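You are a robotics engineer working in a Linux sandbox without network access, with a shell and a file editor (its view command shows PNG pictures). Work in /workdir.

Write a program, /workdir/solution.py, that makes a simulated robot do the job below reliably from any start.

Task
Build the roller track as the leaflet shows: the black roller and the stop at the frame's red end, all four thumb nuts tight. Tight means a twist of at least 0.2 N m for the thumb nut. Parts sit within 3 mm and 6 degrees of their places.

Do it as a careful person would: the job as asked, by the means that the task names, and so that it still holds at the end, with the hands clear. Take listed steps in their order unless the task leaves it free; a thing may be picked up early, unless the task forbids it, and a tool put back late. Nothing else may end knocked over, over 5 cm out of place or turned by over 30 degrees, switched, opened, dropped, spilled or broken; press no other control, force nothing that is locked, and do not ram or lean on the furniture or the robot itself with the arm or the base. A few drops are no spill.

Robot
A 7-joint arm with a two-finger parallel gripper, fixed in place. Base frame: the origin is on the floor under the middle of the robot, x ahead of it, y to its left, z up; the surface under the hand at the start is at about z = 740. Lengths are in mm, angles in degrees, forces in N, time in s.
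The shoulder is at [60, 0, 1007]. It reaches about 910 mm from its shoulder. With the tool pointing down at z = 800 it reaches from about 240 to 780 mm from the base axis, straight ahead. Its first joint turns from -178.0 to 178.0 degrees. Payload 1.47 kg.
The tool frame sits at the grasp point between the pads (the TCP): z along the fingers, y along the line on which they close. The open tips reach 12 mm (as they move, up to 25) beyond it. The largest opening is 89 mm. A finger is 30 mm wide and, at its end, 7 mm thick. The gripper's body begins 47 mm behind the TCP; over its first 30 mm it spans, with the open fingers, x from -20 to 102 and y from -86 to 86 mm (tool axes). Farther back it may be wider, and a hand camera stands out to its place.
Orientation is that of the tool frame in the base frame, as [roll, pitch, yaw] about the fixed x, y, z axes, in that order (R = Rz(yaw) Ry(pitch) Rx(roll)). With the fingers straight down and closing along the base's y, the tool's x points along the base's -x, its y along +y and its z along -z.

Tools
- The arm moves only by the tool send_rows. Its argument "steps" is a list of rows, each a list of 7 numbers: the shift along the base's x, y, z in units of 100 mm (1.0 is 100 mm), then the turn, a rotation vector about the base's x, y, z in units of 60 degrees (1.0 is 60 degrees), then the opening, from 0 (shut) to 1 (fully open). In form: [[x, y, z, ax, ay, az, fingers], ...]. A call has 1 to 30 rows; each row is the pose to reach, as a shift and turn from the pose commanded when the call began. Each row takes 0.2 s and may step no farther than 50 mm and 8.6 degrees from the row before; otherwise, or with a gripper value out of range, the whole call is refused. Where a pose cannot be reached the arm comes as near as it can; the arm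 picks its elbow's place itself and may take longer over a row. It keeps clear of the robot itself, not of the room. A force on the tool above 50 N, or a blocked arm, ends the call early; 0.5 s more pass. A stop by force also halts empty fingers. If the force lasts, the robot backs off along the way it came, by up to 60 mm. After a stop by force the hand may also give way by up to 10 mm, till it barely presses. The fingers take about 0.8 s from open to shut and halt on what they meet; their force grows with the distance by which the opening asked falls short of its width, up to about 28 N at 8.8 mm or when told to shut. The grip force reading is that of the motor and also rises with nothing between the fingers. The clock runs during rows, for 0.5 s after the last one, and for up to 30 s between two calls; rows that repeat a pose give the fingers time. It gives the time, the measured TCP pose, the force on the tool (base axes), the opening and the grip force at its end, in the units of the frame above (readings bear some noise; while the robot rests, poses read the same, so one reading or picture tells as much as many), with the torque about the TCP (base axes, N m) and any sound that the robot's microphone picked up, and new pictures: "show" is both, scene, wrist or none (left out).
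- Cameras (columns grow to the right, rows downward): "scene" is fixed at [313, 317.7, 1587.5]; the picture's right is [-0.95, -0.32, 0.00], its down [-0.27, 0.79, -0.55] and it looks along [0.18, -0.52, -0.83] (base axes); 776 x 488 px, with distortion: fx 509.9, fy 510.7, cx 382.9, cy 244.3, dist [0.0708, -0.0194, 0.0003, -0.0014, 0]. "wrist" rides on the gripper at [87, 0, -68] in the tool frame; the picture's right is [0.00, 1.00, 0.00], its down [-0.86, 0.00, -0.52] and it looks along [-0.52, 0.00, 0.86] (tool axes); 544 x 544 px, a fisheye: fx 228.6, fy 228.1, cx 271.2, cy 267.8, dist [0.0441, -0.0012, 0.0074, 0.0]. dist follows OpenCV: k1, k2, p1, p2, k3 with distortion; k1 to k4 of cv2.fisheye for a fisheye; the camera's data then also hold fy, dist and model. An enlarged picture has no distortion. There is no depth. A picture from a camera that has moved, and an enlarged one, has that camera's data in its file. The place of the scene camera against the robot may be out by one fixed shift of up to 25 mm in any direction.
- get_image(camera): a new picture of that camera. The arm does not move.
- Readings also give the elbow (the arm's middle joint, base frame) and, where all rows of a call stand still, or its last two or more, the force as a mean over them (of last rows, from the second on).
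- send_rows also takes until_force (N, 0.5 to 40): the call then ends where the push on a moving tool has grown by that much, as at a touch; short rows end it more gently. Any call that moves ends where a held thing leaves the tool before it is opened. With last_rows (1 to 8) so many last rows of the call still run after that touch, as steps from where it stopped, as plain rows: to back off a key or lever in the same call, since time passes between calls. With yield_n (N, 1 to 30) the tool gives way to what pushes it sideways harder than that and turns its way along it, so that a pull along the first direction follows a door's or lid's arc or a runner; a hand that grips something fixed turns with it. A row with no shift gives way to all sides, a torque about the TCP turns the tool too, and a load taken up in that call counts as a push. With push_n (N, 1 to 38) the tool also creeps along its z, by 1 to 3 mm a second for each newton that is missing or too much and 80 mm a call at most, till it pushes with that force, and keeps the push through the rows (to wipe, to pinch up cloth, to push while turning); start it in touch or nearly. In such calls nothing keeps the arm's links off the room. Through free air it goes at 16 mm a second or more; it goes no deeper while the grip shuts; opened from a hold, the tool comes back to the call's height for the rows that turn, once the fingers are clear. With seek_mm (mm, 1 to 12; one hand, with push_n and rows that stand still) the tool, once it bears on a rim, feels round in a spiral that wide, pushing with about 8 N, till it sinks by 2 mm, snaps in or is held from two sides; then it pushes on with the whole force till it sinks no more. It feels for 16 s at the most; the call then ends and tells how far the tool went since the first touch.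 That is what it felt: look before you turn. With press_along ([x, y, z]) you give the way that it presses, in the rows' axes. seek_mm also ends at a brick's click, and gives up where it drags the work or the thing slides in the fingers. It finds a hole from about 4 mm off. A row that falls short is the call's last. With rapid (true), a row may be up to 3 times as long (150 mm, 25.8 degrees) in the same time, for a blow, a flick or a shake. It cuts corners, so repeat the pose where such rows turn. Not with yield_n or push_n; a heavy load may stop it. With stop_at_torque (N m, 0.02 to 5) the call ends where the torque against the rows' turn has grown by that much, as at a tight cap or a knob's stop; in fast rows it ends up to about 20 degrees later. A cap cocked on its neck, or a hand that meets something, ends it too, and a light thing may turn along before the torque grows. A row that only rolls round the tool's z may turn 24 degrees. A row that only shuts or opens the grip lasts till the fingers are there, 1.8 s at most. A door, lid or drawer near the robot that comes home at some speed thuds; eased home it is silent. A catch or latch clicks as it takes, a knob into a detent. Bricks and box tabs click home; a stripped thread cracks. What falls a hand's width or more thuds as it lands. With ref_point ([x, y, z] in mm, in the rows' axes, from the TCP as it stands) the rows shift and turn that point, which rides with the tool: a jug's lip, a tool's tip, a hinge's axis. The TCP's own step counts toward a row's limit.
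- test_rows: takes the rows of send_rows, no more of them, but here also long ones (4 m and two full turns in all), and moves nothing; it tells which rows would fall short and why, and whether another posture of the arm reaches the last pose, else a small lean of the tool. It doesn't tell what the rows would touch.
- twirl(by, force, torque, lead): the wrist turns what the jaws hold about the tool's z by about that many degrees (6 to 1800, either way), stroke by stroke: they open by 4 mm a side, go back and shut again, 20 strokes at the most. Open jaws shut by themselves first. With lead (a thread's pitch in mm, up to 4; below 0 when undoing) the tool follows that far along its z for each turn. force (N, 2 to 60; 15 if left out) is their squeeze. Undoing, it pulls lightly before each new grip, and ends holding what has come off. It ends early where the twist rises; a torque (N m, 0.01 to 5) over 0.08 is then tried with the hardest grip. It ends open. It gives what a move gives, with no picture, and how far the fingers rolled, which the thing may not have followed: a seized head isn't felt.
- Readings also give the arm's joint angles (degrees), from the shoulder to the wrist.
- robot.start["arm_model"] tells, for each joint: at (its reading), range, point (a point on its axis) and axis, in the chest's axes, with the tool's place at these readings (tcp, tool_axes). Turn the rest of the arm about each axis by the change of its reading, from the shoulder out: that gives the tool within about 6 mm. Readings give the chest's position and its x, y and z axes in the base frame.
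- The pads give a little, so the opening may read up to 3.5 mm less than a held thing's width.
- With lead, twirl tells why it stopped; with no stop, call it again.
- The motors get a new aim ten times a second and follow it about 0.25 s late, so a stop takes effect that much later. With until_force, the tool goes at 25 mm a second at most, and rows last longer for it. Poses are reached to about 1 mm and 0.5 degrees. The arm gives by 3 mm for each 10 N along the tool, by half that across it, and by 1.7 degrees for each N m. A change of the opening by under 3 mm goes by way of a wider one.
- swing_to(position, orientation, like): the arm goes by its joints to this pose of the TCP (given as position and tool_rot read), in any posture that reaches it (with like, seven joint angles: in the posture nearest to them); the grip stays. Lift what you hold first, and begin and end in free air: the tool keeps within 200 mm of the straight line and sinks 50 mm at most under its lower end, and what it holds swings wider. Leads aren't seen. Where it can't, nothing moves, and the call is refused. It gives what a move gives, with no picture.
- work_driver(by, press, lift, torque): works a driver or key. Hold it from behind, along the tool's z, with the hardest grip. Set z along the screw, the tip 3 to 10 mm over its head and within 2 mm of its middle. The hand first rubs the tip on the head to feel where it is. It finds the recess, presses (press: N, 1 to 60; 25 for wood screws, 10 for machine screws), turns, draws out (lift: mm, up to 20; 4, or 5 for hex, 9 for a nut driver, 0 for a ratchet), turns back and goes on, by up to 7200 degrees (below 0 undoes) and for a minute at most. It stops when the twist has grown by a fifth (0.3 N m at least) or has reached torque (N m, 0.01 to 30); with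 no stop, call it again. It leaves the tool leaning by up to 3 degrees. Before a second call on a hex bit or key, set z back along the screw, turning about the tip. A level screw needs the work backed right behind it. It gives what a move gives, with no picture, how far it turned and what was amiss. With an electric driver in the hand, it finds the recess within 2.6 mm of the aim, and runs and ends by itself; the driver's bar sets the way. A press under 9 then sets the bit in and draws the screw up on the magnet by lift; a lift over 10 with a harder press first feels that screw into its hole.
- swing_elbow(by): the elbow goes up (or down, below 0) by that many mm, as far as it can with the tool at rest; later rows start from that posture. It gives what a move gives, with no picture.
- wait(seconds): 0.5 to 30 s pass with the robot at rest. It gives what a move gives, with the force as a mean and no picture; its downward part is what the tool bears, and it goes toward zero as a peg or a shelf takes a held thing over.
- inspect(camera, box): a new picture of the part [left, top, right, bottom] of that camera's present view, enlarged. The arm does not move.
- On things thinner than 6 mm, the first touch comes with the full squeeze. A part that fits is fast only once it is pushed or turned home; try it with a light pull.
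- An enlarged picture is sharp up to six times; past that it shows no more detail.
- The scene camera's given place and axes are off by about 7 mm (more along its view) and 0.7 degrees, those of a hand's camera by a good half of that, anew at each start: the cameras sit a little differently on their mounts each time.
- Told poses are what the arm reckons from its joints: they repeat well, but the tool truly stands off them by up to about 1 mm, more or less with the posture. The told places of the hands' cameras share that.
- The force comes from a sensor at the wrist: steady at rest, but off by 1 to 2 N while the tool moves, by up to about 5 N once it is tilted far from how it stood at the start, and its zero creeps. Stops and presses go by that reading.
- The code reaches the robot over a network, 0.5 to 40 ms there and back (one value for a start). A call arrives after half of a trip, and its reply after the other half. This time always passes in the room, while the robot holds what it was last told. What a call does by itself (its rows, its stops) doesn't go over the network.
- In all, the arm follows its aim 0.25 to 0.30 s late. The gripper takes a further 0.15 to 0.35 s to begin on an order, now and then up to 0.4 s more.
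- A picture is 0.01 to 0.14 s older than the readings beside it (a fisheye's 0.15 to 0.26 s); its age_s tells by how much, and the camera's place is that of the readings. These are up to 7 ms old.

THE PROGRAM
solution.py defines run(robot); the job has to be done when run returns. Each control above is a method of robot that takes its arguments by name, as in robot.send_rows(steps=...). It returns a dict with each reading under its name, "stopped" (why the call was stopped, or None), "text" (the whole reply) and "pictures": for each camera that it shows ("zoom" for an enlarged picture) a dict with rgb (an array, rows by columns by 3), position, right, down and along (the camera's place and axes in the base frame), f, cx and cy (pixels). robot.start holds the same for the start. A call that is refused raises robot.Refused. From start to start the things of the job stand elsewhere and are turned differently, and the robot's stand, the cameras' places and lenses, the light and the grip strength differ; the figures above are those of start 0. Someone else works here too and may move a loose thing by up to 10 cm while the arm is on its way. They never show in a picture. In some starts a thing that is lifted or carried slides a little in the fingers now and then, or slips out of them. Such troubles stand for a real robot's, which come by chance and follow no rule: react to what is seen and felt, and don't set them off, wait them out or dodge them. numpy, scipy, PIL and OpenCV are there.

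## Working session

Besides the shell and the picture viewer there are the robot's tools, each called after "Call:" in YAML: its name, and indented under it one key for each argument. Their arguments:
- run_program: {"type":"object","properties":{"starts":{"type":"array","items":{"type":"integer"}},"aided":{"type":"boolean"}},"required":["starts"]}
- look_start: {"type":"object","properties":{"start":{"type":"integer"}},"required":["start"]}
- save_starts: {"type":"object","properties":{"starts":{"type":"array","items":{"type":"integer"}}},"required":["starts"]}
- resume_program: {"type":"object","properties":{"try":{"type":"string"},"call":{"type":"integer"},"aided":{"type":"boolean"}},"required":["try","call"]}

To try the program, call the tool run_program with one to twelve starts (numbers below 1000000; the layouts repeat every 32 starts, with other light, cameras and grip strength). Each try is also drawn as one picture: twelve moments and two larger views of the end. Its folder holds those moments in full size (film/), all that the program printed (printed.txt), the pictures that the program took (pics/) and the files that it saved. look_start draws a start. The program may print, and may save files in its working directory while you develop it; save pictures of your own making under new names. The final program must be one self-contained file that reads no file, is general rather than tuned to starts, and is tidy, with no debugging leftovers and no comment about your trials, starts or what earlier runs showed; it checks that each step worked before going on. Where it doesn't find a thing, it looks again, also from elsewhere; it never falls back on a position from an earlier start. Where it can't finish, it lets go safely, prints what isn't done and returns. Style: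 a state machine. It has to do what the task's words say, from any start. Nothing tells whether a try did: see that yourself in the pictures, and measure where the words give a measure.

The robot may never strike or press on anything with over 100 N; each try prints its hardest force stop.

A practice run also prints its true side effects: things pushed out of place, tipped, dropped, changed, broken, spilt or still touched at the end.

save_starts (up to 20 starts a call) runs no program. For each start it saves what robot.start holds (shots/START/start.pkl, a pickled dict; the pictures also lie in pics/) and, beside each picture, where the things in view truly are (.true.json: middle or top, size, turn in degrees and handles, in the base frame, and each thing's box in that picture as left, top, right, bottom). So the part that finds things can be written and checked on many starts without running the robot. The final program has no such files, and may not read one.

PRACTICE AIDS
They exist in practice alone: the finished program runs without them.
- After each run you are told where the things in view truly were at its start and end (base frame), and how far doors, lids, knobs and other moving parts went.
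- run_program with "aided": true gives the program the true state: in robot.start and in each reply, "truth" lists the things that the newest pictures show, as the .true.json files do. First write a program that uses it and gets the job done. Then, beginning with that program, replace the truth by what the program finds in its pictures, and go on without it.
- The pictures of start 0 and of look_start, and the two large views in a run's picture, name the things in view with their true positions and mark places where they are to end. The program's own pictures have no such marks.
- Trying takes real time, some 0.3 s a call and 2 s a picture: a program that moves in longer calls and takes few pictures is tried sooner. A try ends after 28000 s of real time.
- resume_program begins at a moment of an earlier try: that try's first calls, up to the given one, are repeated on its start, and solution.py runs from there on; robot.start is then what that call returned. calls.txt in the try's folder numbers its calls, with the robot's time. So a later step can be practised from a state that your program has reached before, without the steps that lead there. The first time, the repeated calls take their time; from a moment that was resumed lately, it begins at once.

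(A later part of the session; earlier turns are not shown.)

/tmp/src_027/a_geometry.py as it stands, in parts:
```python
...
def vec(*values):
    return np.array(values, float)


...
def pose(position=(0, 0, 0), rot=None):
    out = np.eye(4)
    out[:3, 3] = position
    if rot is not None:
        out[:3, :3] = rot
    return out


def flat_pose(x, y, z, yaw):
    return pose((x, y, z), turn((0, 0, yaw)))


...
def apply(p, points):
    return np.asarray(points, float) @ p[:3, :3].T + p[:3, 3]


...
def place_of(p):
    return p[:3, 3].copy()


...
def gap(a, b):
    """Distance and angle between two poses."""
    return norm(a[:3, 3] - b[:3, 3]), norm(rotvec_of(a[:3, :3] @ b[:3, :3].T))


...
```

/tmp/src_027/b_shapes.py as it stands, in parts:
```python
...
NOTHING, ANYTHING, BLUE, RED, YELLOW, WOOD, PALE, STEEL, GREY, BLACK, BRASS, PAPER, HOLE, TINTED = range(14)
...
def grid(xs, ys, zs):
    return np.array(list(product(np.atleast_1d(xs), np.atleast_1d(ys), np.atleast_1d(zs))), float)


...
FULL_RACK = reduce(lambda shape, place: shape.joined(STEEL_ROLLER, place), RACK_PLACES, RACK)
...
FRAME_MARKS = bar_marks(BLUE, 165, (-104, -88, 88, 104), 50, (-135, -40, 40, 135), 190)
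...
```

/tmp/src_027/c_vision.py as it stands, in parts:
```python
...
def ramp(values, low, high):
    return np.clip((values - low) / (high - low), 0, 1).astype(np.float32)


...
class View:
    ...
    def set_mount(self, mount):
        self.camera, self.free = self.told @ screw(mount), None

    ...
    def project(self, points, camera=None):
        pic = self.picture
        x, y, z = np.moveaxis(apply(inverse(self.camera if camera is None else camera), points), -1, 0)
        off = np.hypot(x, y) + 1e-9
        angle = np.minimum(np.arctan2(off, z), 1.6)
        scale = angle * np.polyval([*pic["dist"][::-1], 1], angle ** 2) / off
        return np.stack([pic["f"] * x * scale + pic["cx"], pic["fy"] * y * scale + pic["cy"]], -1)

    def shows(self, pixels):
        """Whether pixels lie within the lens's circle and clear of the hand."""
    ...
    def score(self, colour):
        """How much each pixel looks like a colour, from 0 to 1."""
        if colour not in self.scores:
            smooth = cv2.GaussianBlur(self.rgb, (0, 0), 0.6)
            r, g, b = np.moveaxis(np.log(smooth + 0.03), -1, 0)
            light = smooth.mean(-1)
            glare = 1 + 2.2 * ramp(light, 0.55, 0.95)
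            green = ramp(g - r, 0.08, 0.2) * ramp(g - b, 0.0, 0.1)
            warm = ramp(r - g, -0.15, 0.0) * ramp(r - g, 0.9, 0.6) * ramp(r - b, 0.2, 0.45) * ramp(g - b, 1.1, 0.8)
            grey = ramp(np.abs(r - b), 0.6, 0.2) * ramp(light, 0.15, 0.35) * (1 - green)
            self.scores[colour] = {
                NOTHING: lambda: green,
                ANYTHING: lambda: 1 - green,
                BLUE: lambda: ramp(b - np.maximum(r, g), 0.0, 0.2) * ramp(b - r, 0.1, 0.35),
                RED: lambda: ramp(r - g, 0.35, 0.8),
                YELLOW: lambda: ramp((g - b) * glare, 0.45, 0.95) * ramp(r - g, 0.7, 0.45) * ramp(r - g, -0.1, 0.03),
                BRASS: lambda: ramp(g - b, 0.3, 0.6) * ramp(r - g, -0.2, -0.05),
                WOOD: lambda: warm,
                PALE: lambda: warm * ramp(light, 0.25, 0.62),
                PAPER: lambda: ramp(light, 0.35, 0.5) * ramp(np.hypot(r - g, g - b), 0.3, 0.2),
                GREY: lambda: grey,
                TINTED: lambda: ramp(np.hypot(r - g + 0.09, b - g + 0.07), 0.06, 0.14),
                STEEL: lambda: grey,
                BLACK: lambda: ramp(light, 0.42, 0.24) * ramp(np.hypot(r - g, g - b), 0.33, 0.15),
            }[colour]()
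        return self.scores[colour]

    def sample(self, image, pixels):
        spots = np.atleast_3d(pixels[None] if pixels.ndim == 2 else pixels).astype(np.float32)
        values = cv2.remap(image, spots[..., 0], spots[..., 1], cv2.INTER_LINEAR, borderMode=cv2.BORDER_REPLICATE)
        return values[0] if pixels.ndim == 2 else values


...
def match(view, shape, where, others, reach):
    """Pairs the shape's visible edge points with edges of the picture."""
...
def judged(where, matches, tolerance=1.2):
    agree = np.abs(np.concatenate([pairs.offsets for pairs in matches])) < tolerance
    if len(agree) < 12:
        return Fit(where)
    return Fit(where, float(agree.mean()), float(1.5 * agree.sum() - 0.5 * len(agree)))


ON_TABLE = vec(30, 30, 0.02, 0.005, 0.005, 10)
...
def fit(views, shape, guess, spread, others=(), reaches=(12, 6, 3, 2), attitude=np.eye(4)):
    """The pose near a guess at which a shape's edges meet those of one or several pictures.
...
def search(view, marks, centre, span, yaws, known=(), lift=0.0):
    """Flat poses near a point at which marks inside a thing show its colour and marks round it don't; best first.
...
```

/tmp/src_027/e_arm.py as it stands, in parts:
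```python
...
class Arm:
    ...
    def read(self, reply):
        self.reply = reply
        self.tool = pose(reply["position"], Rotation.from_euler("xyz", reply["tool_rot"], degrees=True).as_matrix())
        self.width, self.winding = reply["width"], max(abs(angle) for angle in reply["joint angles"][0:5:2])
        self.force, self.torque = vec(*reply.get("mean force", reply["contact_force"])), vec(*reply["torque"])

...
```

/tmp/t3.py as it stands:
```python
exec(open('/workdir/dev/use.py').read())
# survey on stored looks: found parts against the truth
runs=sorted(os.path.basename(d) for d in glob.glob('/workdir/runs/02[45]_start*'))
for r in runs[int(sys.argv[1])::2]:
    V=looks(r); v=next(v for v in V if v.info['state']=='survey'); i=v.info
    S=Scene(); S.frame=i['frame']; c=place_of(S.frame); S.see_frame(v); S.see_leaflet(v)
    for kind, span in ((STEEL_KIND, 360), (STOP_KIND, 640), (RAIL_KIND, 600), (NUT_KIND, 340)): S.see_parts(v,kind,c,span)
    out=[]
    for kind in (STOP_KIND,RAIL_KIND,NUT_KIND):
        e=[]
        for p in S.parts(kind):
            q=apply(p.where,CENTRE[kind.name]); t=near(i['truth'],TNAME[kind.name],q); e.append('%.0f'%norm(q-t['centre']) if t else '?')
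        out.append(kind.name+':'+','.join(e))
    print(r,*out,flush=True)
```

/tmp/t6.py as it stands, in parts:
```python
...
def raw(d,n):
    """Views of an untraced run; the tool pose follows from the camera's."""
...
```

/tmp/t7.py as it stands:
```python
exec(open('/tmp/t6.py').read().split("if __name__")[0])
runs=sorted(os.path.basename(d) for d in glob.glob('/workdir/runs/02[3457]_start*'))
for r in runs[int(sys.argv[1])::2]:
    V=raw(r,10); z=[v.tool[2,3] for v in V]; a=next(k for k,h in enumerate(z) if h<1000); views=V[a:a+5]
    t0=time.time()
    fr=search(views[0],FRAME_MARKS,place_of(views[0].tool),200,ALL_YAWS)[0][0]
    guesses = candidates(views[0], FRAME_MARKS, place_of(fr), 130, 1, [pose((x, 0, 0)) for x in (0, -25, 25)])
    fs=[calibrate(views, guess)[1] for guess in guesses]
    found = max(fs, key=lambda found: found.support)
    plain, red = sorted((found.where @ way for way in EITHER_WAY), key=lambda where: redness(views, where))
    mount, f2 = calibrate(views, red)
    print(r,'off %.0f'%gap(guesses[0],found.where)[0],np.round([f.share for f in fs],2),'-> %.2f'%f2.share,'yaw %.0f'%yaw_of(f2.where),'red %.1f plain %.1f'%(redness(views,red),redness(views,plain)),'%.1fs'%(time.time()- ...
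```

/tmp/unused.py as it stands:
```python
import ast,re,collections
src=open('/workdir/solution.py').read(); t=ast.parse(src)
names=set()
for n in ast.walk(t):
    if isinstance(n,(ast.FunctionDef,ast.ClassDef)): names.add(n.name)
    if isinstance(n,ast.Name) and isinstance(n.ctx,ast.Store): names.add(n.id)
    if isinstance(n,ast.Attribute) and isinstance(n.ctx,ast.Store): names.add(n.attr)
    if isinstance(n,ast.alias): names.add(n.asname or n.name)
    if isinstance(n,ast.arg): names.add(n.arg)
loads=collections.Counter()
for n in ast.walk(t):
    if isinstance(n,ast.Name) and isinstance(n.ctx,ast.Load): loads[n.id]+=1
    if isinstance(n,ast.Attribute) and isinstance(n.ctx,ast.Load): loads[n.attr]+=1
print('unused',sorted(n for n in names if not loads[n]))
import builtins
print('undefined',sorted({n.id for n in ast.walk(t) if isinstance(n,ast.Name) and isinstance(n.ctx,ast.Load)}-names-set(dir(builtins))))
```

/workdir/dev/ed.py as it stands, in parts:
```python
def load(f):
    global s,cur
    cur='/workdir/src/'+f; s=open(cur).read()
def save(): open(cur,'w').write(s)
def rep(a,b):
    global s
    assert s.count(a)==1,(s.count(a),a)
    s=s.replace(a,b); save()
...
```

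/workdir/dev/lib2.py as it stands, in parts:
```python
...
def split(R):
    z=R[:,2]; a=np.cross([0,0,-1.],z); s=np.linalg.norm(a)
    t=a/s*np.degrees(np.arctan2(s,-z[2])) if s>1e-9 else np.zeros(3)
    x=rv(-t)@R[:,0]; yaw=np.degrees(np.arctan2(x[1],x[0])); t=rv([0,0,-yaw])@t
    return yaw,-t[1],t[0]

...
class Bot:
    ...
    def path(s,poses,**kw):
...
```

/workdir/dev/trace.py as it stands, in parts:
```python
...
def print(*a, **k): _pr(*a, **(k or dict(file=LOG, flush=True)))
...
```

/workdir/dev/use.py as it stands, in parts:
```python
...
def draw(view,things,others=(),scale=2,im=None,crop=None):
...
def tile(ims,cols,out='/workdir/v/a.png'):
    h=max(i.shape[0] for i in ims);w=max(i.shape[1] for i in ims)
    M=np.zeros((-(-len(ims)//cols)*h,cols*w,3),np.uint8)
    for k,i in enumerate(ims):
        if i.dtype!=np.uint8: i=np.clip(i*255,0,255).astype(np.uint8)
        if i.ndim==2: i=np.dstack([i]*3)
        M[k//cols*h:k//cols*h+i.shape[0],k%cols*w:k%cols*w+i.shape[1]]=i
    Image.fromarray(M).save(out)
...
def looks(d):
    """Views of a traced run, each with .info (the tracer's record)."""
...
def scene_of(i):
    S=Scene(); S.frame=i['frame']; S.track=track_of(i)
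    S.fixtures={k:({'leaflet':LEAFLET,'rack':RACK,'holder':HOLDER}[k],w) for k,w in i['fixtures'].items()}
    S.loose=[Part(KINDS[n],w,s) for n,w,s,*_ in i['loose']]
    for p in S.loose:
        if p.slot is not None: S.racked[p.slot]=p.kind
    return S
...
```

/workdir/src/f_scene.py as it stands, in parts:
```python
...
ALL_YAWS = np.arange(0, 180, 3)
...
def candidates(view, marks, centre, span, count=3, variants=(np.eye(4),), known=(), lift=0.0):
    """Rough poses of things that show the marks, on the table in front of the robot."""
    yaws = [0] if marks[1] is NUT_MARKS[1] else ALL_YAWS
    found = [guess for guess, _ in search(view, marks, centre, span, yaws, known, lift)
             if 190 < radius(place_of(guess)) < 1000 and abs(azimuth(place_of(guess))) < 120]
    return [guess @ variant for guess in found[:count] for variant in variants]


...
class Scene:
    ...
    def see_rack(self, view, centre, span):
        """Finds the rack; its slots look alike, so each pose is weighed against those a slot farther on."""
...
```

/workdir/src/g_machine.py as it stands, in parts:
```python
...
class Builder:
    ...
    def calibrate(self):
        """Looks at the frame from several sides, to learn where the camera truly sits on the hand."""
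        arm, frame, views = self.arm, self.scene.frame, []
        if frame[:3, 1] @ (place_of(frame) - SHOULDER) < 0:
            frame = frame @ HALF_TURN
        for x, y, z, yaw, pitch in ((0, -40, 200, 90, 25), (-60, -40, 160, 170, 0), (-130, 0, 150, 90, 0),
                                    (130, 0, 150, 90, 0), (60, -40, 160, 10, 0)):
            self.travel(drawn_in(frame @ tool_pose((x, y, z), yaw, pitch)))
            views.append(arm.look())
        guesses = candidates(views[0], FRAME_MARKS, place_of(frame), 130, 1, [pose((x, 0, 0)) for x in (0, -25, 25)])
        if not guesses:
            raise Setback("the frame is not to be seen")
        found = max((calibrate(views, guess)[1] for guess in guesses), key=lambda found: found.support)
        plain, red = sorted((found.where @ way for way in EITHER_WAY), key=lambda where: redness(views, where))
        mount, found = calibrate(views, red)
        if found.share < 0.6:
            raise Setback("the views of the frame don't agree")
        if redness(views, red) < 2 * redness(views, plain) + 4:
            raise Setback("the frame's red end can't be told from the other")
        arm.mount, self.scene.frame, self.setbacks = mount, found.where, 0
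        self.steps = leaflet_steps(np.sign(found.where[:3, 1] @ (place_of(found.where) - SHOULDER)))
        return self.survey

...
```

View /workdir/v/a.png

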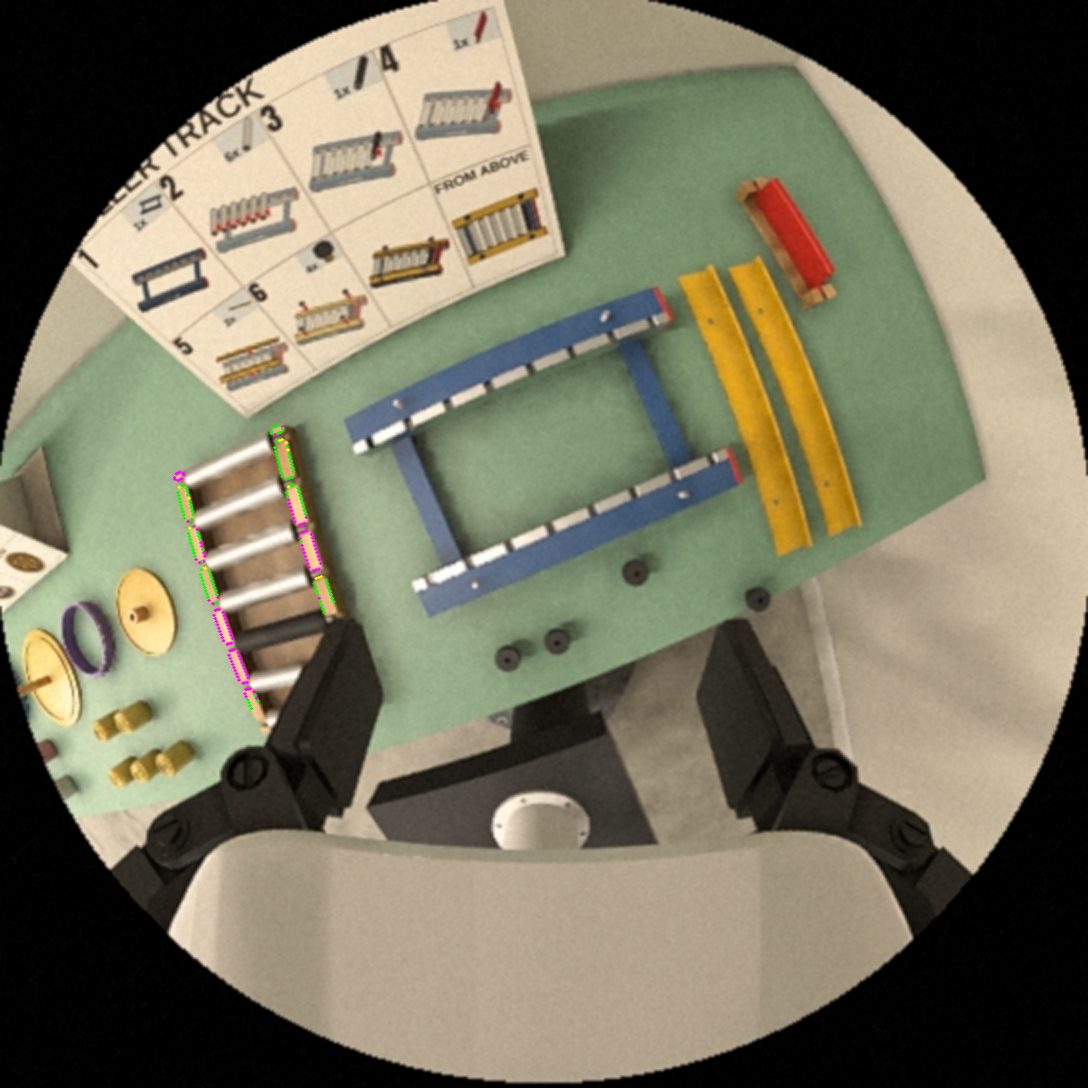

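```bash
cd /workdir; (timeout 200 python3 /tmp/t7.py 0 > /tmp/t7_0.txt 2>&1 &); cat > /tmp/t11.py <<'EOF'
exec(open('/tmp/t6.py').read().split("if __name__")[0])
V=raw('027_start1004',12); m=vec(0.22,0.79,-2.45,0.25,0.29,-0.28); W=flat_pose(480.5,172.6,740,83.8)
for k in (6,9,10):
    v=V[k]; v.set_mount(m)
    px=v.project(apply(W,grid((-79,79),53*np.arange(-2.5,3),30))); ok=v.shows(px)
    rawc=v.sample(v.picture['rgb'].astype(np.float32),px)[ok]; c=v.sample(v.rgb,px)[ok]; l=np.log(c+.03)
    print(k); print(np.column_stack([rawc,l[:,0]-l[:,1],l[:,0]-l[:,2],l[:,1]-l[:,2],c.mean(1),v.sample(v.score(PALE),px)[ok]]))
EOF
python3 /tmp/t11.py; sleep 40; cat /tmp/t7_0.txt
```

```text
6
[[220.12 162.56 106.     0.12   0.47   0.35   0.52   0.75]
 [250.71 206.91 148.49   0.02   0.28   0.26   0.65   0.31]
 [245.76 203.69 147.72   0.01   0.27   0.25   0.64   0.27]
 [232.04 180.66 130.06   0.07   0.33   0.26   0.58   0.46]
 [230.56 179.25 122.62   0.07   0.38   0.31   0.57   0.59]
 [245.77 202.26 142.39   0.02   0.3    0.28   0.64   0.36]
 [232.07 183.73 133.2    0.06   0.31   0.25   0.59   0.37]
 [246.18 209.91 156.27  -0.01   0.21   0.23   0.66   0.03]
 [242.13 200.6  147.97   0.01   0.25   0.24   0.64   0.17]
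 [240.81 194.47 142.47   0.04   0.28   0.24   0.62   0.29]]
9
[[221.69 163.85 104.28   0.12   0.5    0.37   0.54   0.78]
 [249.19 212.81 153.    -0.01   0.25   0.26   0.69   0.2 ]
 [247.77 208.23 153.14   0.     0.24   0.24   0.68   0.18]
 [227.64 176.68 124.61   0.08   0.36   0.28   0.59   0.59]
 [219.52 164.92 106.33   0.11   0.47   0.36   0.54   0.79]
 [241.72 200.06 142.5    0.02   0.29   0.27   0.65   0.31]
 [241.44 198.68 152.86   0.02   0.22   0.2    0.66   0.04]
 [250.94 221.89 175.04  -0.05   0.13   0.18   0.73   0.  ]
 [239.94 199.16 149.18   0.01   0.24   0.22   0.66   0.11]
 [231.41 183.54 128.26   0.06   0.34   0.29   0.6    0.51]]
10
[[209.1  149.6   85.44   0.14   0.62   0.48   0.4    0.41]
 [ 51.12  47.15  40.06  -0.08   0.02   0.11   0.13   0.  ]
 [200.2  150.7   92.23   0.09   0.51   0.42   0.4    0.41]
 [ 51.66  45.25  39.52  -0.04   0.04   0.08   0.13   0.  ]
 [236.9  181.24 118.26   0.08   0.45   0.37   0.49   0.62]
 [247.09 198.56 138.37   0.03   0.34   0.31   0.53   0.43]
 [227.27 172.56 114.58   0.09   0.44   0.35   0.47   0.56]
 [242.05 190.79 129.11   0.05   0.39   0.34   0.51   0.53]
 [228.39 175.38 115.1    0.08   0.44   0.36   0.47   0.57]
 [228.13 173.83 113.59   0.08   0.45   0.37   0.47   0.58]]
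023_start10 off 26 [0.1  0.09 0.09] -> 0.10 yaw 93 red 11.3 plain 0.0 1.8s
024_start28 off 8 [0.83 0.51 0.83] -> 0.91 yaw -46 red 18.6 plain 0.0 1.8s
024_start31 off 2 [0.85 0.85 0.85] -> 0.94 yaw -38 red 23.3 plain 0.0 2.0s
024_start34 off 1 [0.82 0.82 0.82] -> 0.89 yaw -100 red 20.4 plain 0.0 1.9s
024_start38 off 11 [0.85 0.85 0.85] -> 0.93 yaw -42 red 18.0 plain 0.0 1.8s
024_start47 off 1 [0.84 0.84 0.84] -> 0.92 yaw -43 red 20.0 plain 0.0 1.9s
024_start52 off 9 [0.84 0.84 0.84] -> 0.93 yaw -39 red 19.9 plain 0.0 1.9s
025_start42 off 1 [0.92 0.92 0.93] -> 0.92 yaw 94 red 18.1 plain 0.0 1.9s
025_start46 off 5 [0.83 0.83 0.83] -> 0.90 yaw -93 red 17.6 plain 0.0 1.9s
025_start55 off 4 [0.84 0.84 0.84] -> 0.92 yaw -47 red 24.0 plain 0.0 1.8s
025_start58 off 3 [0.8 0.8 0.8] -> 0.89 yaw -90 red 21.5 plain 0.0 1.9s
025_start64 off 9 [0.85 0.85 0.85] -> 0.93 yaw -93 red 22.6 plain 0.0 1.9s
025_start67 off 4 [0.83 0.83 0.83] -> 0.90 yaw -179 red 15.3 plain 0.0 1.7s
027_start1001 off 6 [0.82 0.82 0.82] -> 0.91 yaw -46 red 23.0 plain 0.0 1.7s
027_start1003 off 7 [0.9 0.9 0.9] -> 0.90 yaw -1 red 22.0 plain 0.0 1.8s
027_start1005 off 9 [0.91 0.91 0.91] -> 0.91 yaw 2 red 20.3 plain 0.0 1.7s
027_start1007 off 6 [0.83 0.84 0.84] -> 0.91 yaw -43 red 20.9 plain 0.0 1.7s
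027_start1009 off 5 [0.85 0.85 0.85] -> 0.93 yaw -42 red 23.0 plain 0.0 1.7s
027_start1011 off 35 [0.54 0.81 0.47] -> 0.89 yaw -46 red 22.2 plain 0.0 1.7s
```

```bash
cd /workdir; cat > /tmp/e6.py <<'EOF'
exec(open('/workdir/dev/ed.py').read())
load('g_machine.py')
rep('''        guesses = candidates(views[0], FRAME_MARKS, place_of(frame), 130, 1, [pose((x, 0, 0)) for x in (0, -25, 25)])
''','''        lengthwise = [pose((x, 0, 0)) for x in range(-40, 41, 20)]
        guesses = candidates(views[0], FRAME_MARKS, place_of(frame), 130, 1, lengthwise)
''')
EOF
python3 /tmp/e6.py
cat > /tmp/t12.py <<'EOF'
exec(open('/tmp/t6.py').read().split("if __name__")[0])
runs=sorted(os.path.basename(d) for d in glob.glob('/workdir/runs/02[457]_start*'))
def variant(v,which):
    smooth = cv2.GaussianBlur(v.rgb, (0, 0), 0.6)
    r, g, b = np.moveaxis(np.log(smooth + 0.03), -1, 0); light = smooth.mean(-1)
    base=ramp(r - g, -0.15, 0.0) * ramp(r - g, 0.9, 0.6) * ramp(g - b, 1.1, 0.8)*ramp(light, 0.25, 0.62)
    glare=[1,1 + 2.2 * ramp(light, 0.55, 0.95),1+1.2*ramp(light,0.5,0.7)][which]
    return base*ramp((r-b)*glare,0.2,0.45)
for r in runs[int(sys.argv[1])::2]:
    V=raw(r,16); z=[v.tool[2,3] for v in V]; a=next(k for k,h in enumerate(z) if h<1000)
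    if r.endswith('1011'): a+=6
    views=V[a:a+5]
    fr=search(views[0],FRAME_MARKS,place_of(views[0].tool),200,ALL_YAWS)[0][0]
    m,f=max((calibrate(views,fr@pose((x,0,0))) for x in (0,-25,25)),key=lambda p:p[1].support)
    out=[]
    for v in V[a+5:a+7]:
        v.set_mount(m); v.width=89 if v is V[a+5] else 40; o=[]; ref=None
        for which in (0,1,2):
            v.scores[PALE]=variant(v,which); S=Scene(); ok=S.see_rack(v,place_of(f.where),520)
            if ok:
                w=S.fixtures['rack'][1]; ref=w if ref is None else ref
                j=judged(w,[match(v,FULL_RACK,w,(),3)]); o.append('%.2f/%3.0f/%.1f'%(j.share,j.support,gap(w,ref)[0]))
            else: o.append('   none     ')
        out.append(' '.join(o))
    print(r.ljust(14),' | '.join(out),flush=True)
EOF
(timeout 200 python3 /tmp/t12.py 0 > /tmp/t12_0.txt 2>&1 &) ; timeout 200 python3 /tmp/t12.py 1 > /tmp/t12_1.txt 2>&1; sleep 5; sort /tmp/t12_0.txt /tmp/t12_1.txt
```

```text
024_start27    0.92/244/0.0 0.98/270/0.2 0.98/272/0.3 | 0.85/178/0.0 0.85/178/0.0 0.85/178/0.0
024_start28    0.66/136/0.0 0.92/242/0.8 0.95/258/0.6 | 0.84/164/0.0 0.84/164/0.0 0.84/164/0.0
024_start30    0.79/166/0.0 0.97/232/0.1 0.98/236/0.0 | 0.86/209/0.0 0.86/209/0.0 0.86/209/0.0
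024_start31    0.93/274/0.0 0.95/281/0.0 0.95/284/0.0 | 0.72/130/0.0 0.72/130/0.0 0.72/130/0.0
024_start33    0.97/236/0.0 0.98/238/0.0 0.99/243/0.0 | 0.85/166/0.0 0.85/166/0.0 0.85/166/0.0
024_start34    0.93/222/0.0 0.98/242/0.0 1.00/246/0.1 | 0.79/188/0.0 0.79/188/0.0 0.79/188/0.0
024_start37    0.95/210/0.0 0.98/220/0.0 0.99/224/0.1 | 0.81/194/0.0 0.81/194/0.0 0.81/194/0.0
024_start38    0.95/266/0.0 0.99/279/0.2 1.00/284/0.0 | 0.80/154/0.0 0.80/154/0.0 0.80/154/0.0
024_start39    0.94/198/0.0 0.98/212/0.1 0.98/210/0.1 | 0.89/222/0.0 0.89/222/0.0 0.88/218/0.0
024_start47    0.97/244/0.0 0.98/249/0.1 0.99/250/0.0 | 0.78/180/0.0 0.78/180/0.0 0.78/180/0.0
024_start48    0.94/232/0.0 0.97/244/0.0 0.98/249/0.1 | 0.85/166/0.0 0.85/166/0.0 0.85/166/0.0
024_start52    0.98/286/0.0 0.99/291/0.0 1.00/297/0.0 | 0.60/ 90/0.0 0.60/ 90/0.0 0.60/ 88/0.0
025_start38    0.97/271/0.0 0.99/282/0.2 0.99/283/0.1 | 0.83/164/0.0 0.83/164/0.0 0.84/167/0.0
025_start42    0.93/226/0.0 0.94/232/0.0 0.96/238/0.2 | 0.80/156/0.0 0.80/156/0.0 0.80/156/0.0
025_start44    0.67/122/0.0 0.99/240/0.4 1.00/244/0.3 | 0.88/224/0.0 0.88/224/0.0 0.88/224/0.0
025_start46    0.99/264/0.0 0.99/265/0.0 1.00/268/0.0 | 0.83/170/0.0 0.83/170/0.0 0.82/168/0.0
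025_start52    0.96/281/0.0 0.98/290/0.0 1.00/298/0.1 | 0.60/ 88/0.0 0.60/ 88/0.0 0.60/ 88/0.0
025_start55    0.90/160/0.0 0.95/174/0.2 0.93/170/0.3 | 0.84/192/0.0 0.84/192/0.0 0.85/194/0.0
025_start57    0.99/270/0.0 1.00/275/0.1 1.00/275/0.0 | 0.77/174/0.0 0.77/174/0.0 0.77/173/0.0
025_start58    0.97/236/0.0 0.99/245/0.1 1.00/246/0.0 | 0.86/172/0.0 0.86/172/0.0 0.86/172/0.0
025_start59    0.73/160/0.0 0.96/253/0.5 0.96/254/0.5 | 0.91/193/0.0 0.91/193/0.0 0.91/193/0.0
025_start64    0.99/282/0.0 0.99/284/0.1 0.99/285/0.0 | 0.87/212/0.0 0.87/212/0.0 0.87/212/0.0
025_start65    0.96/236/0.0 0.99/246/0.0 0.99/246/0.0 | 0.82/158/0.0 0.82/158/0.0 0.82/158/0.0
025_start67    0.96/199/0.0 0.97/200/0.0 0.98/205/0.1 | 0.87/172/0.0 0.87/172/0.0 0.87/172/0.0
027_start1000  0.97/263/0.0 0.98/268/0.1 0.99/272/0.1 | 0.81/191/0.0 0.81/191/0.0 0.81/191/0.0
027_start1001  0.96/270/0.0 0.99/282/0.0 0.99/282/0.0 | 0.83/172/0.0 0.83/172/0.0 0.83/172/0.0
027_start1002  0.97/242/0.0 0.98/244/0.1 0.98/246/0.1 | 0.74/142/0.0 0.74/142/0.0 0.74/142/0.0
027_start1003  0.98/238/0.0 0.98/238/0.0 0.98/238/0.0 | 0.86/170/0.0 0.86/170/0.0 0.86/170/0.0
027_start1004     none      0.96/228/0.0 0.99/238/0.1 | 0.91/ 64/0.0 0.95/ 68/0.1 0.95/ 68/0.1
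027_start1005  0.72/139/0.0 0.95/223/0.1 0.97/230/0.1 | 0.84/172/0.0 0.84/172/0.0 0.84/172/0.0
027_start1006  0.98/241/0.0 0.99/246/0.0 0.99/246/0.0 | 0.86/180/0.0 0.86/180/0.0 0.86/180/0.0
027_start1007  0.96/228/0.0 0.97/230/0.0 0.98/232/0.0 | 0.86/212/0.0 0.87/214/0.0 0.87/214/0.0
027_start1008  0.98/256/0.0 0.99/259/0.1 1.00/262/0.0 | 0.86/178/0.0 0.86/178/0.0 0.85/177/0.0
027_start1009  0.98/245/0.0 0.99/251/0.2 0.99/251/0.2 | 0.77/160/0.0 0.77/160/0.0 0.77/162/0.0
027_start1010  0.67/152/0.0 0.95/276/0.2 0.96/284/0.2 | 0.84/164/0.0 0.84/164/0.0 0.84/164/0.0
027_start1011  0.97/230/0.0 0.98/232/0.0 0.98/232/0.0 | 0.73/140/0.0 0.73/140/0.0 0.72/138/0.0
```

```bash
cd /workdir; cat > /tmp/e7.py <<'EOF'
exec(open('/workdir/dev/ed.py').read())
load('c_vision.py')
rep('''            warm = ramp(r - g, -0.15, 0.0) * ramp(r - g, 0.9, 0.6) * ramp(r - b, 0.2, 0.45) * ramp(g - b, 1.1, 0.8)
''','''            warm = ramp(r - g, -0.15, 0.0) * ramp(r - g, 0.9, 0.6) * ramp(g - b, 1.1, 0.8)
''')
rep('''                WOOD: lambda: warm,
                PALE: lambda: warm * ramp(light, 0.25, 0.62),
''','''                WOOD: lambda: warm * ramp(r - b, 0.2, 0.45),
                PALE: lambda: warm * ramp((r - b) * glare, 0.2, 0.45) * ramp(light, 0.25, 0.62),
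''')
EOF
python3 /tmp/e7.py
cat > /tmp/t13.py <<'EOF'
exec(open('/workdir/dev/use.py').read())
ims=[]
for r in ('025_start52','024_start31'):
    V=looks(r); A=[v for v in V if v.info['state']=='approach' and 'roller' in v.info['step']]
    for v in A:
        S=scene_of(v.info); f=fit(v,FULL_RACK,S.fixtures['rack'][1],ON_TABLE,(),(20,12,6,3,2)); print(r,v.info['step'],'%.2f %.0f'%(f.share,f.support))
        if v is A[0]: ims.append(draw(v,[(FULL_RACK,f.where)],scale=2))
tile(ims,2)
EOF
python3 /tmp/t13.py
```

```text
025_start52 steel roller in slot 1 0.60 88
025_start52 steel roller in slot 2 0.54 64
025_start52 steel roller in slot 3 0.67 132
025_start52 steel roller in slot 4 0.75 151
025_start52 steel roller in slot 5 0.76 142
025_start52 steel roller in slot 6 0.70 97
025_start52 black roller in slot 7 0.61 99
024_start31 steel roller in slot 1 0.72 128
024_start31 steel roller in slot 2 0.74 146
024_start31 steel roller in slot 3 0.83 200
024_start31 steel roller in slot 4 0.87 208
024_start31 steel roller in slot 4 0.80 179
024_start31 steel roller in slot 4 0.69 144
024_start31 steel roller in slot 5 0.85 187
024_start31 steel roller in slot 6 0.83 156
024_start31 black roller in slot 7 0.82 187
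024_start31 black roller in slot 7 0.76 166
```

View /workdir/v/a.png

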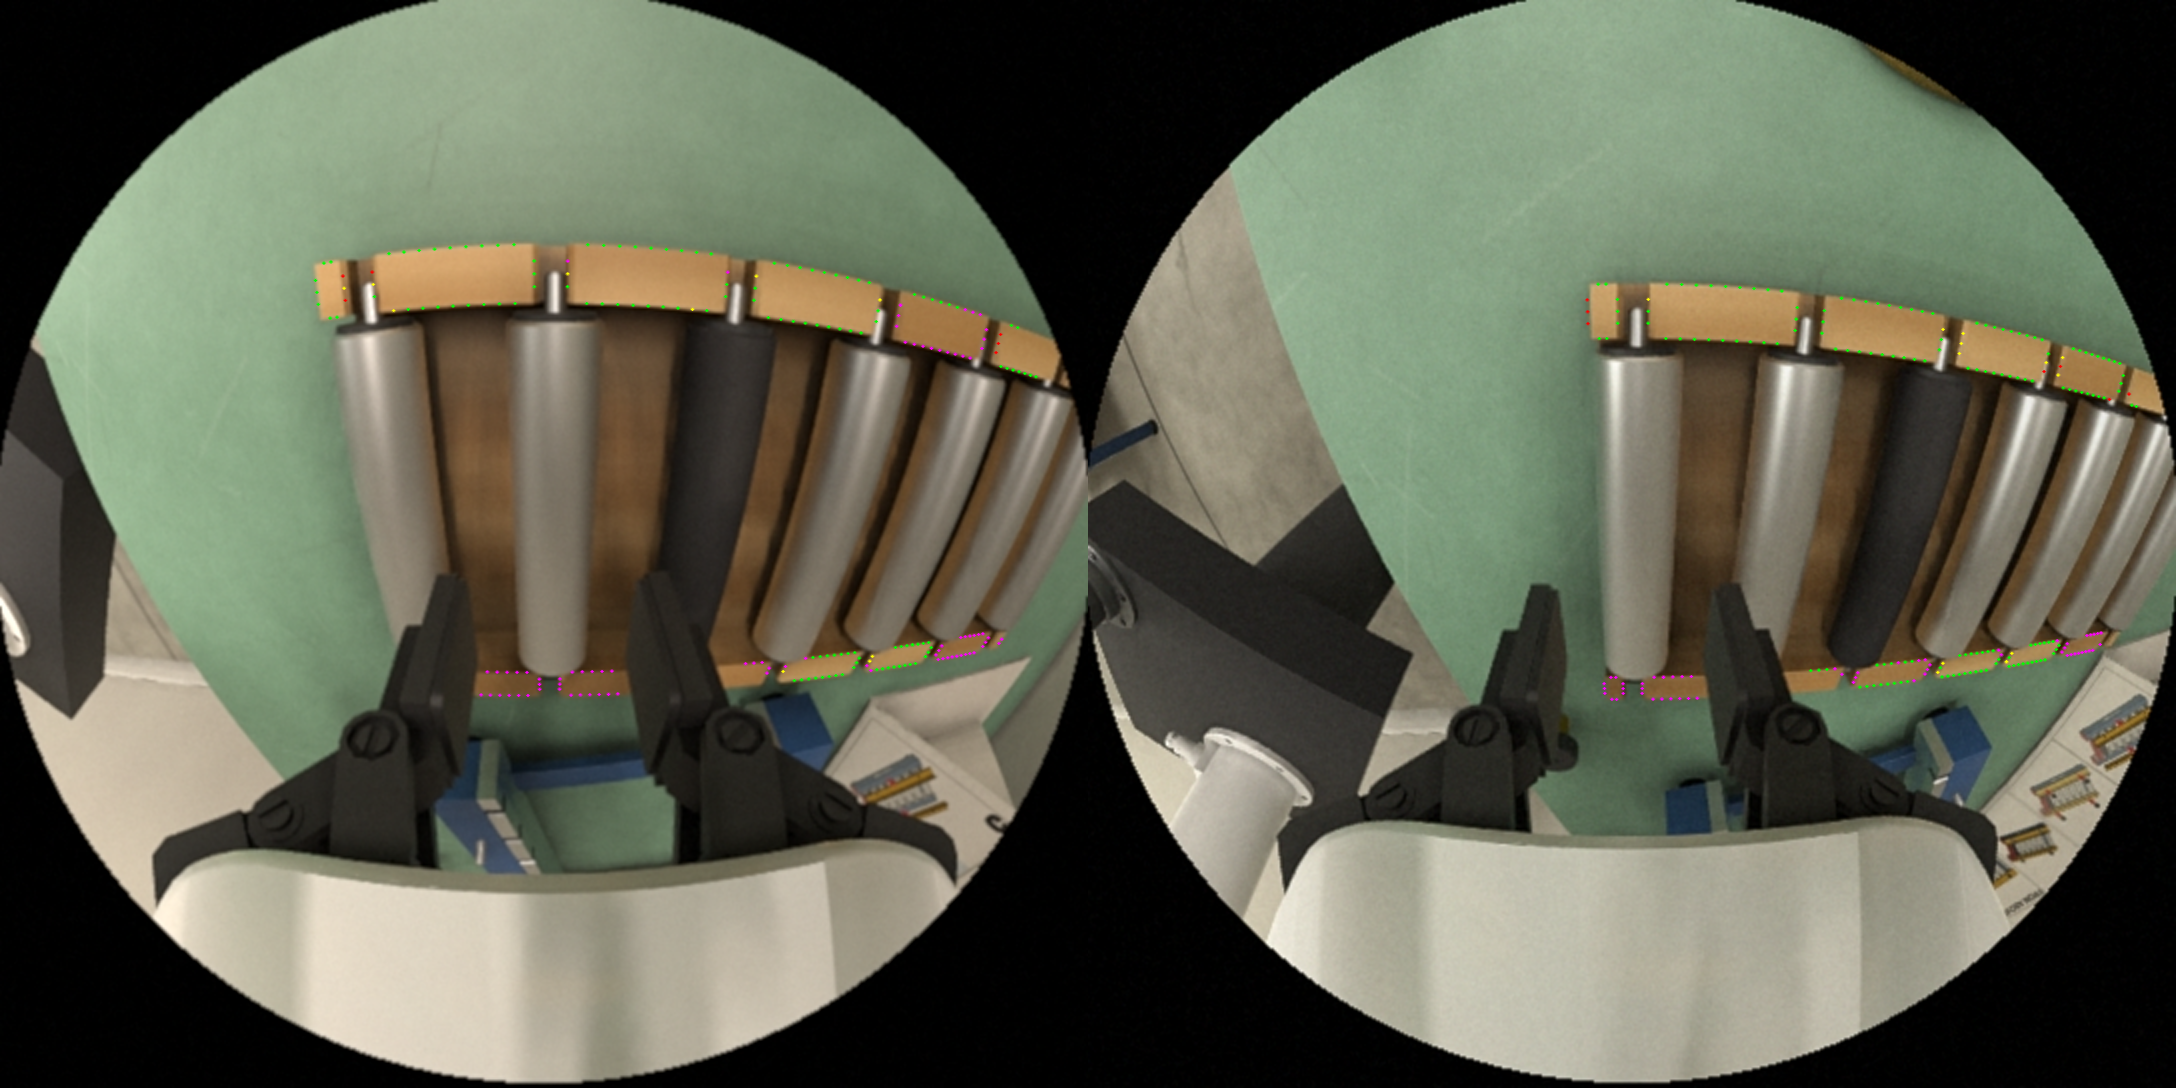

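```bash
cd /workdir; cat > /tmp/t14.py <<'EOF'
exec(open('/workdir/dev/use.py').read())
runs=sorted(os.path.basename(d) for d in glob.glob('/workdir/runs/02[45]_start*'))
def variants(v):
    smooth = cv2.GaussianBlur(v.rgb, (0, 0), 0.6)
    r, g, b = np.moveaxis(np.log(smooth + 0.03), -1, 0); light = smooth.mean(-1)
    base=ramp(r - g, -0.15, 0.0) * ramp(r - g, 0.9, 0.6) * ramp(g - b, 1.1, 0.8)*ramp((r-b)*(1 + 2.2 * ramp(light, 0.55, 0.95)),0.2,0.45)
    return [base*ramp(light,0.25,0.62),base*ramp(light,0.12,0.55),base*ramp(np.sqrt(light),0.35,0.75),base*ramp(np.log(light+.01),np.log(.13),np.log(.55))]
R=[]
for r in runs[int(sys.argv[1])::2]:
    V=looks(r); A=[v for v in V if v.info['state'] in('approach',) and 'roller' in v.info['step']][:8]
    A=[next(v for v in V if v.info['state']=='survey')]+A; w0=scene_of(A[1].info).fixtures['rack'][1]
    for v in A:
        S=scene_of(v.info); w=S.fixtures['rack'][1] if 'rack' in S.fixtures else w0; row=[v is A[0]]; ref=None
        for sc in variants(v):
            v.scores[PALE]=sc; f=fit(v,FULL_RACK,w,ON_TABLE,(),(20,12,6,3,2)); ref=f.where if ref is None else ref
            other=max(fit(v,FULL_RACK,f.where@pose((0,s,0)),ON_TABLE,(),(4,2)).support for s in (53,-53))
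            row+=[f.share,f.support-other,gap(f.where,ref)[0]]
        R.append(row)
np.save('/tmp/t14_%s.npy'%sys.argv[1],np.array(R,float))
EOF
(timeout 250 python3 /tmp/t14.py 0 &) ; timeout 250 python3 /tmp/t14.py 1; sleep 6; python3 -c "
import numpy as np; np.set_printoptions(precision=2,suppress=True,linewidth=200)
R=np.r_[np.load('/tmp/t14_0.npy'),np.load('/tmp/t14_1.npy')]
for s in (1,0):
  print('survey' if s else 'approach'); print(np.percentile(R[R[:,0]==s,1:],[0,2,10,50,90,100],axis=0))"
```

```text
survey
[[ 0.92 37.    0.    0.94 34.    0.    0.92 34.    0.    0.92 34.    0.01]
 [ 0.93 39.3   0.    0.94 38.37  0.01  0.93 38.37  0.    0.92 39.06  0.01]
 [ 0.95 46.75  0.    0.95 47.3   0.01  0.94 45.6   0.    0.95 46.95  0.01]
 [ 0.98 59.25  0.    0.98 58.5   0.03  0.98 59.    0.02  0.97 58.5   0.03]
 [ 0.99 66.7   0.    1.   65.05  0.14  0.99 65.5   0.15  0.99 64.75  0.1 ]
 [ 1.   81.5   0.    1.   82.    0.19  1.   80.    0.26  1.   78.5   0.26]]
approach
[[ 0.54  4.5   0.    0.61 10.    0.    0.63 11.    0.    0.61 10.    0.  ]
 [ 0.6   6.    0.    0.74 15.88  0.01  0.73 16.44  0.01  0.72 13.66  0.01]
 [ 0.71 11.6   0.    0.78 25.1   0.02  0.77 25.5   0.02  0.76 26.1   0.03]
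 [ 0.8  24.5   0.    0.85 36.    0.08  0.84 36.    0.1   0.83 35.5   0.12]
 [ 0.86 56.9   0.    0.93 57.5   0.24  0.93 58.4   0.28  0.93 57.    0.3 ]
 [ 0.98 79.    0.    0.99 75.5   0.74  0.98 75.    0.61  0.98 73.5   1.08]]
```

```bash
cd /workdir; sed -i 's/glare, 0.2, 0.45) \* ramp(light, 0.25, 0.62),/glare, 0.2, 0.45) * ramp(light, 0.12, 0.55),/' src/c_vision.py; grep -n "PALE: " src/c_vision.py; dev/build.sh; awk 'length>120{print FILENAME": "FNR": "length}' solution.py; python3 /tmp/unused.py; sed -n '/def calibrate(self)/,/return self.survey/p' solution.py; timeout 200 python3 /tmp/t3.py 0 | head -12; rm -rf /tmp/src_028; cp -r src /tmp/src_028
```

```text
86:                PALE: lambda: warm * ramp((r - b) * glare, 0.2, 0.45) * ramp(light, 0.12, 0.55),
1821 solution.py
unused ['_', '__init__']
undefined ['setback']
    def calibrate(self):
        """Looks at the frame from several sides, to learn where the camera truly sits on the hand."""
        arm, frame, views = self.arm, self.scene.frame, []
        if frame[:3, 1] @ (place_of(frame) - SHOULDER) < 0:
            frame = frame @ HALF_TURN
        for x, y, z, yaw, pitch in ((0, -40, 200, 90, 25), (-60, -40, 160, 170, 0), (-130, 0, 150, 90, 0),
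                                    (130, 0, 150, 90, 0), (60, -40, 160, 10, 0)):
            self.travel(drawn_in(frame @ tool_pose((x, y, z), yaw, pitch)))
            views.append(arm.look())
        lengthwise = [pose((x, 0, 0)) for x in range(-40, 41, 20)]
        guesses = candidates(views[0], FRAME_MARKS, place_of(frame), 130, 1, lengthwise)
        if not guesses:
            raise Setback("the frame is not to be seen")
        found = max((calibrate(views, guess)[1] for guess in guesses), key=lambda found: found.support)
        plain, red = sorted((found.where @ way for way in EITHER_WAY), key=lambda where: redness(views, where))
        mount, found = calibrate(views, red)
        if found.share < 0.6:
            raise Setback("the views of the frame don't agree")
        if redness(views, red) < 2 * redness(views, plain) + 4:
            raise Setback("the frame's red end can't be told from the other")
        arm.mount, self.scene.frame, self.setbacks = mount, found.where, 0
        self.steps = leaflet_steps(np.sign(found.where[:3, 1] @ (place_of(found.where) - SHOULDER)))
        return self.survey
024_start27 stop:2 rail:2,2 thumb nut:1,2,0,1
024_start30 stop:2 rail:2,2 thumb nut:2,2,2
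024_start33 stop:0 rail:2,1 thumb nut:2,1,1,1
024_start37 stop:1 rail:1,2 thumb nut:0,0,1,1
024_start39 stop:1 rail:1,0 thumb nut:0,1,1,0
024_start48 stop:0 rail:1,1 thumb nut:1,1,1,1
025_start38 stop:1 rail:2,1 thumb nut:1,1,1,1
025_start44 stop:1 rail:1,1 thumb nut:1,1,1,1
025_start52 stop:1 rail:1,2 thumb nut:1,0,0,1
025_start57 stop:3 rail:2,1 thumb nut:2,1,2,2
025_start59 stop:0 rail:1,1 thumb nut:1,1,1,1
025_start65 stop:1 rail:1,0 thumb nut:0,0,0,1
```

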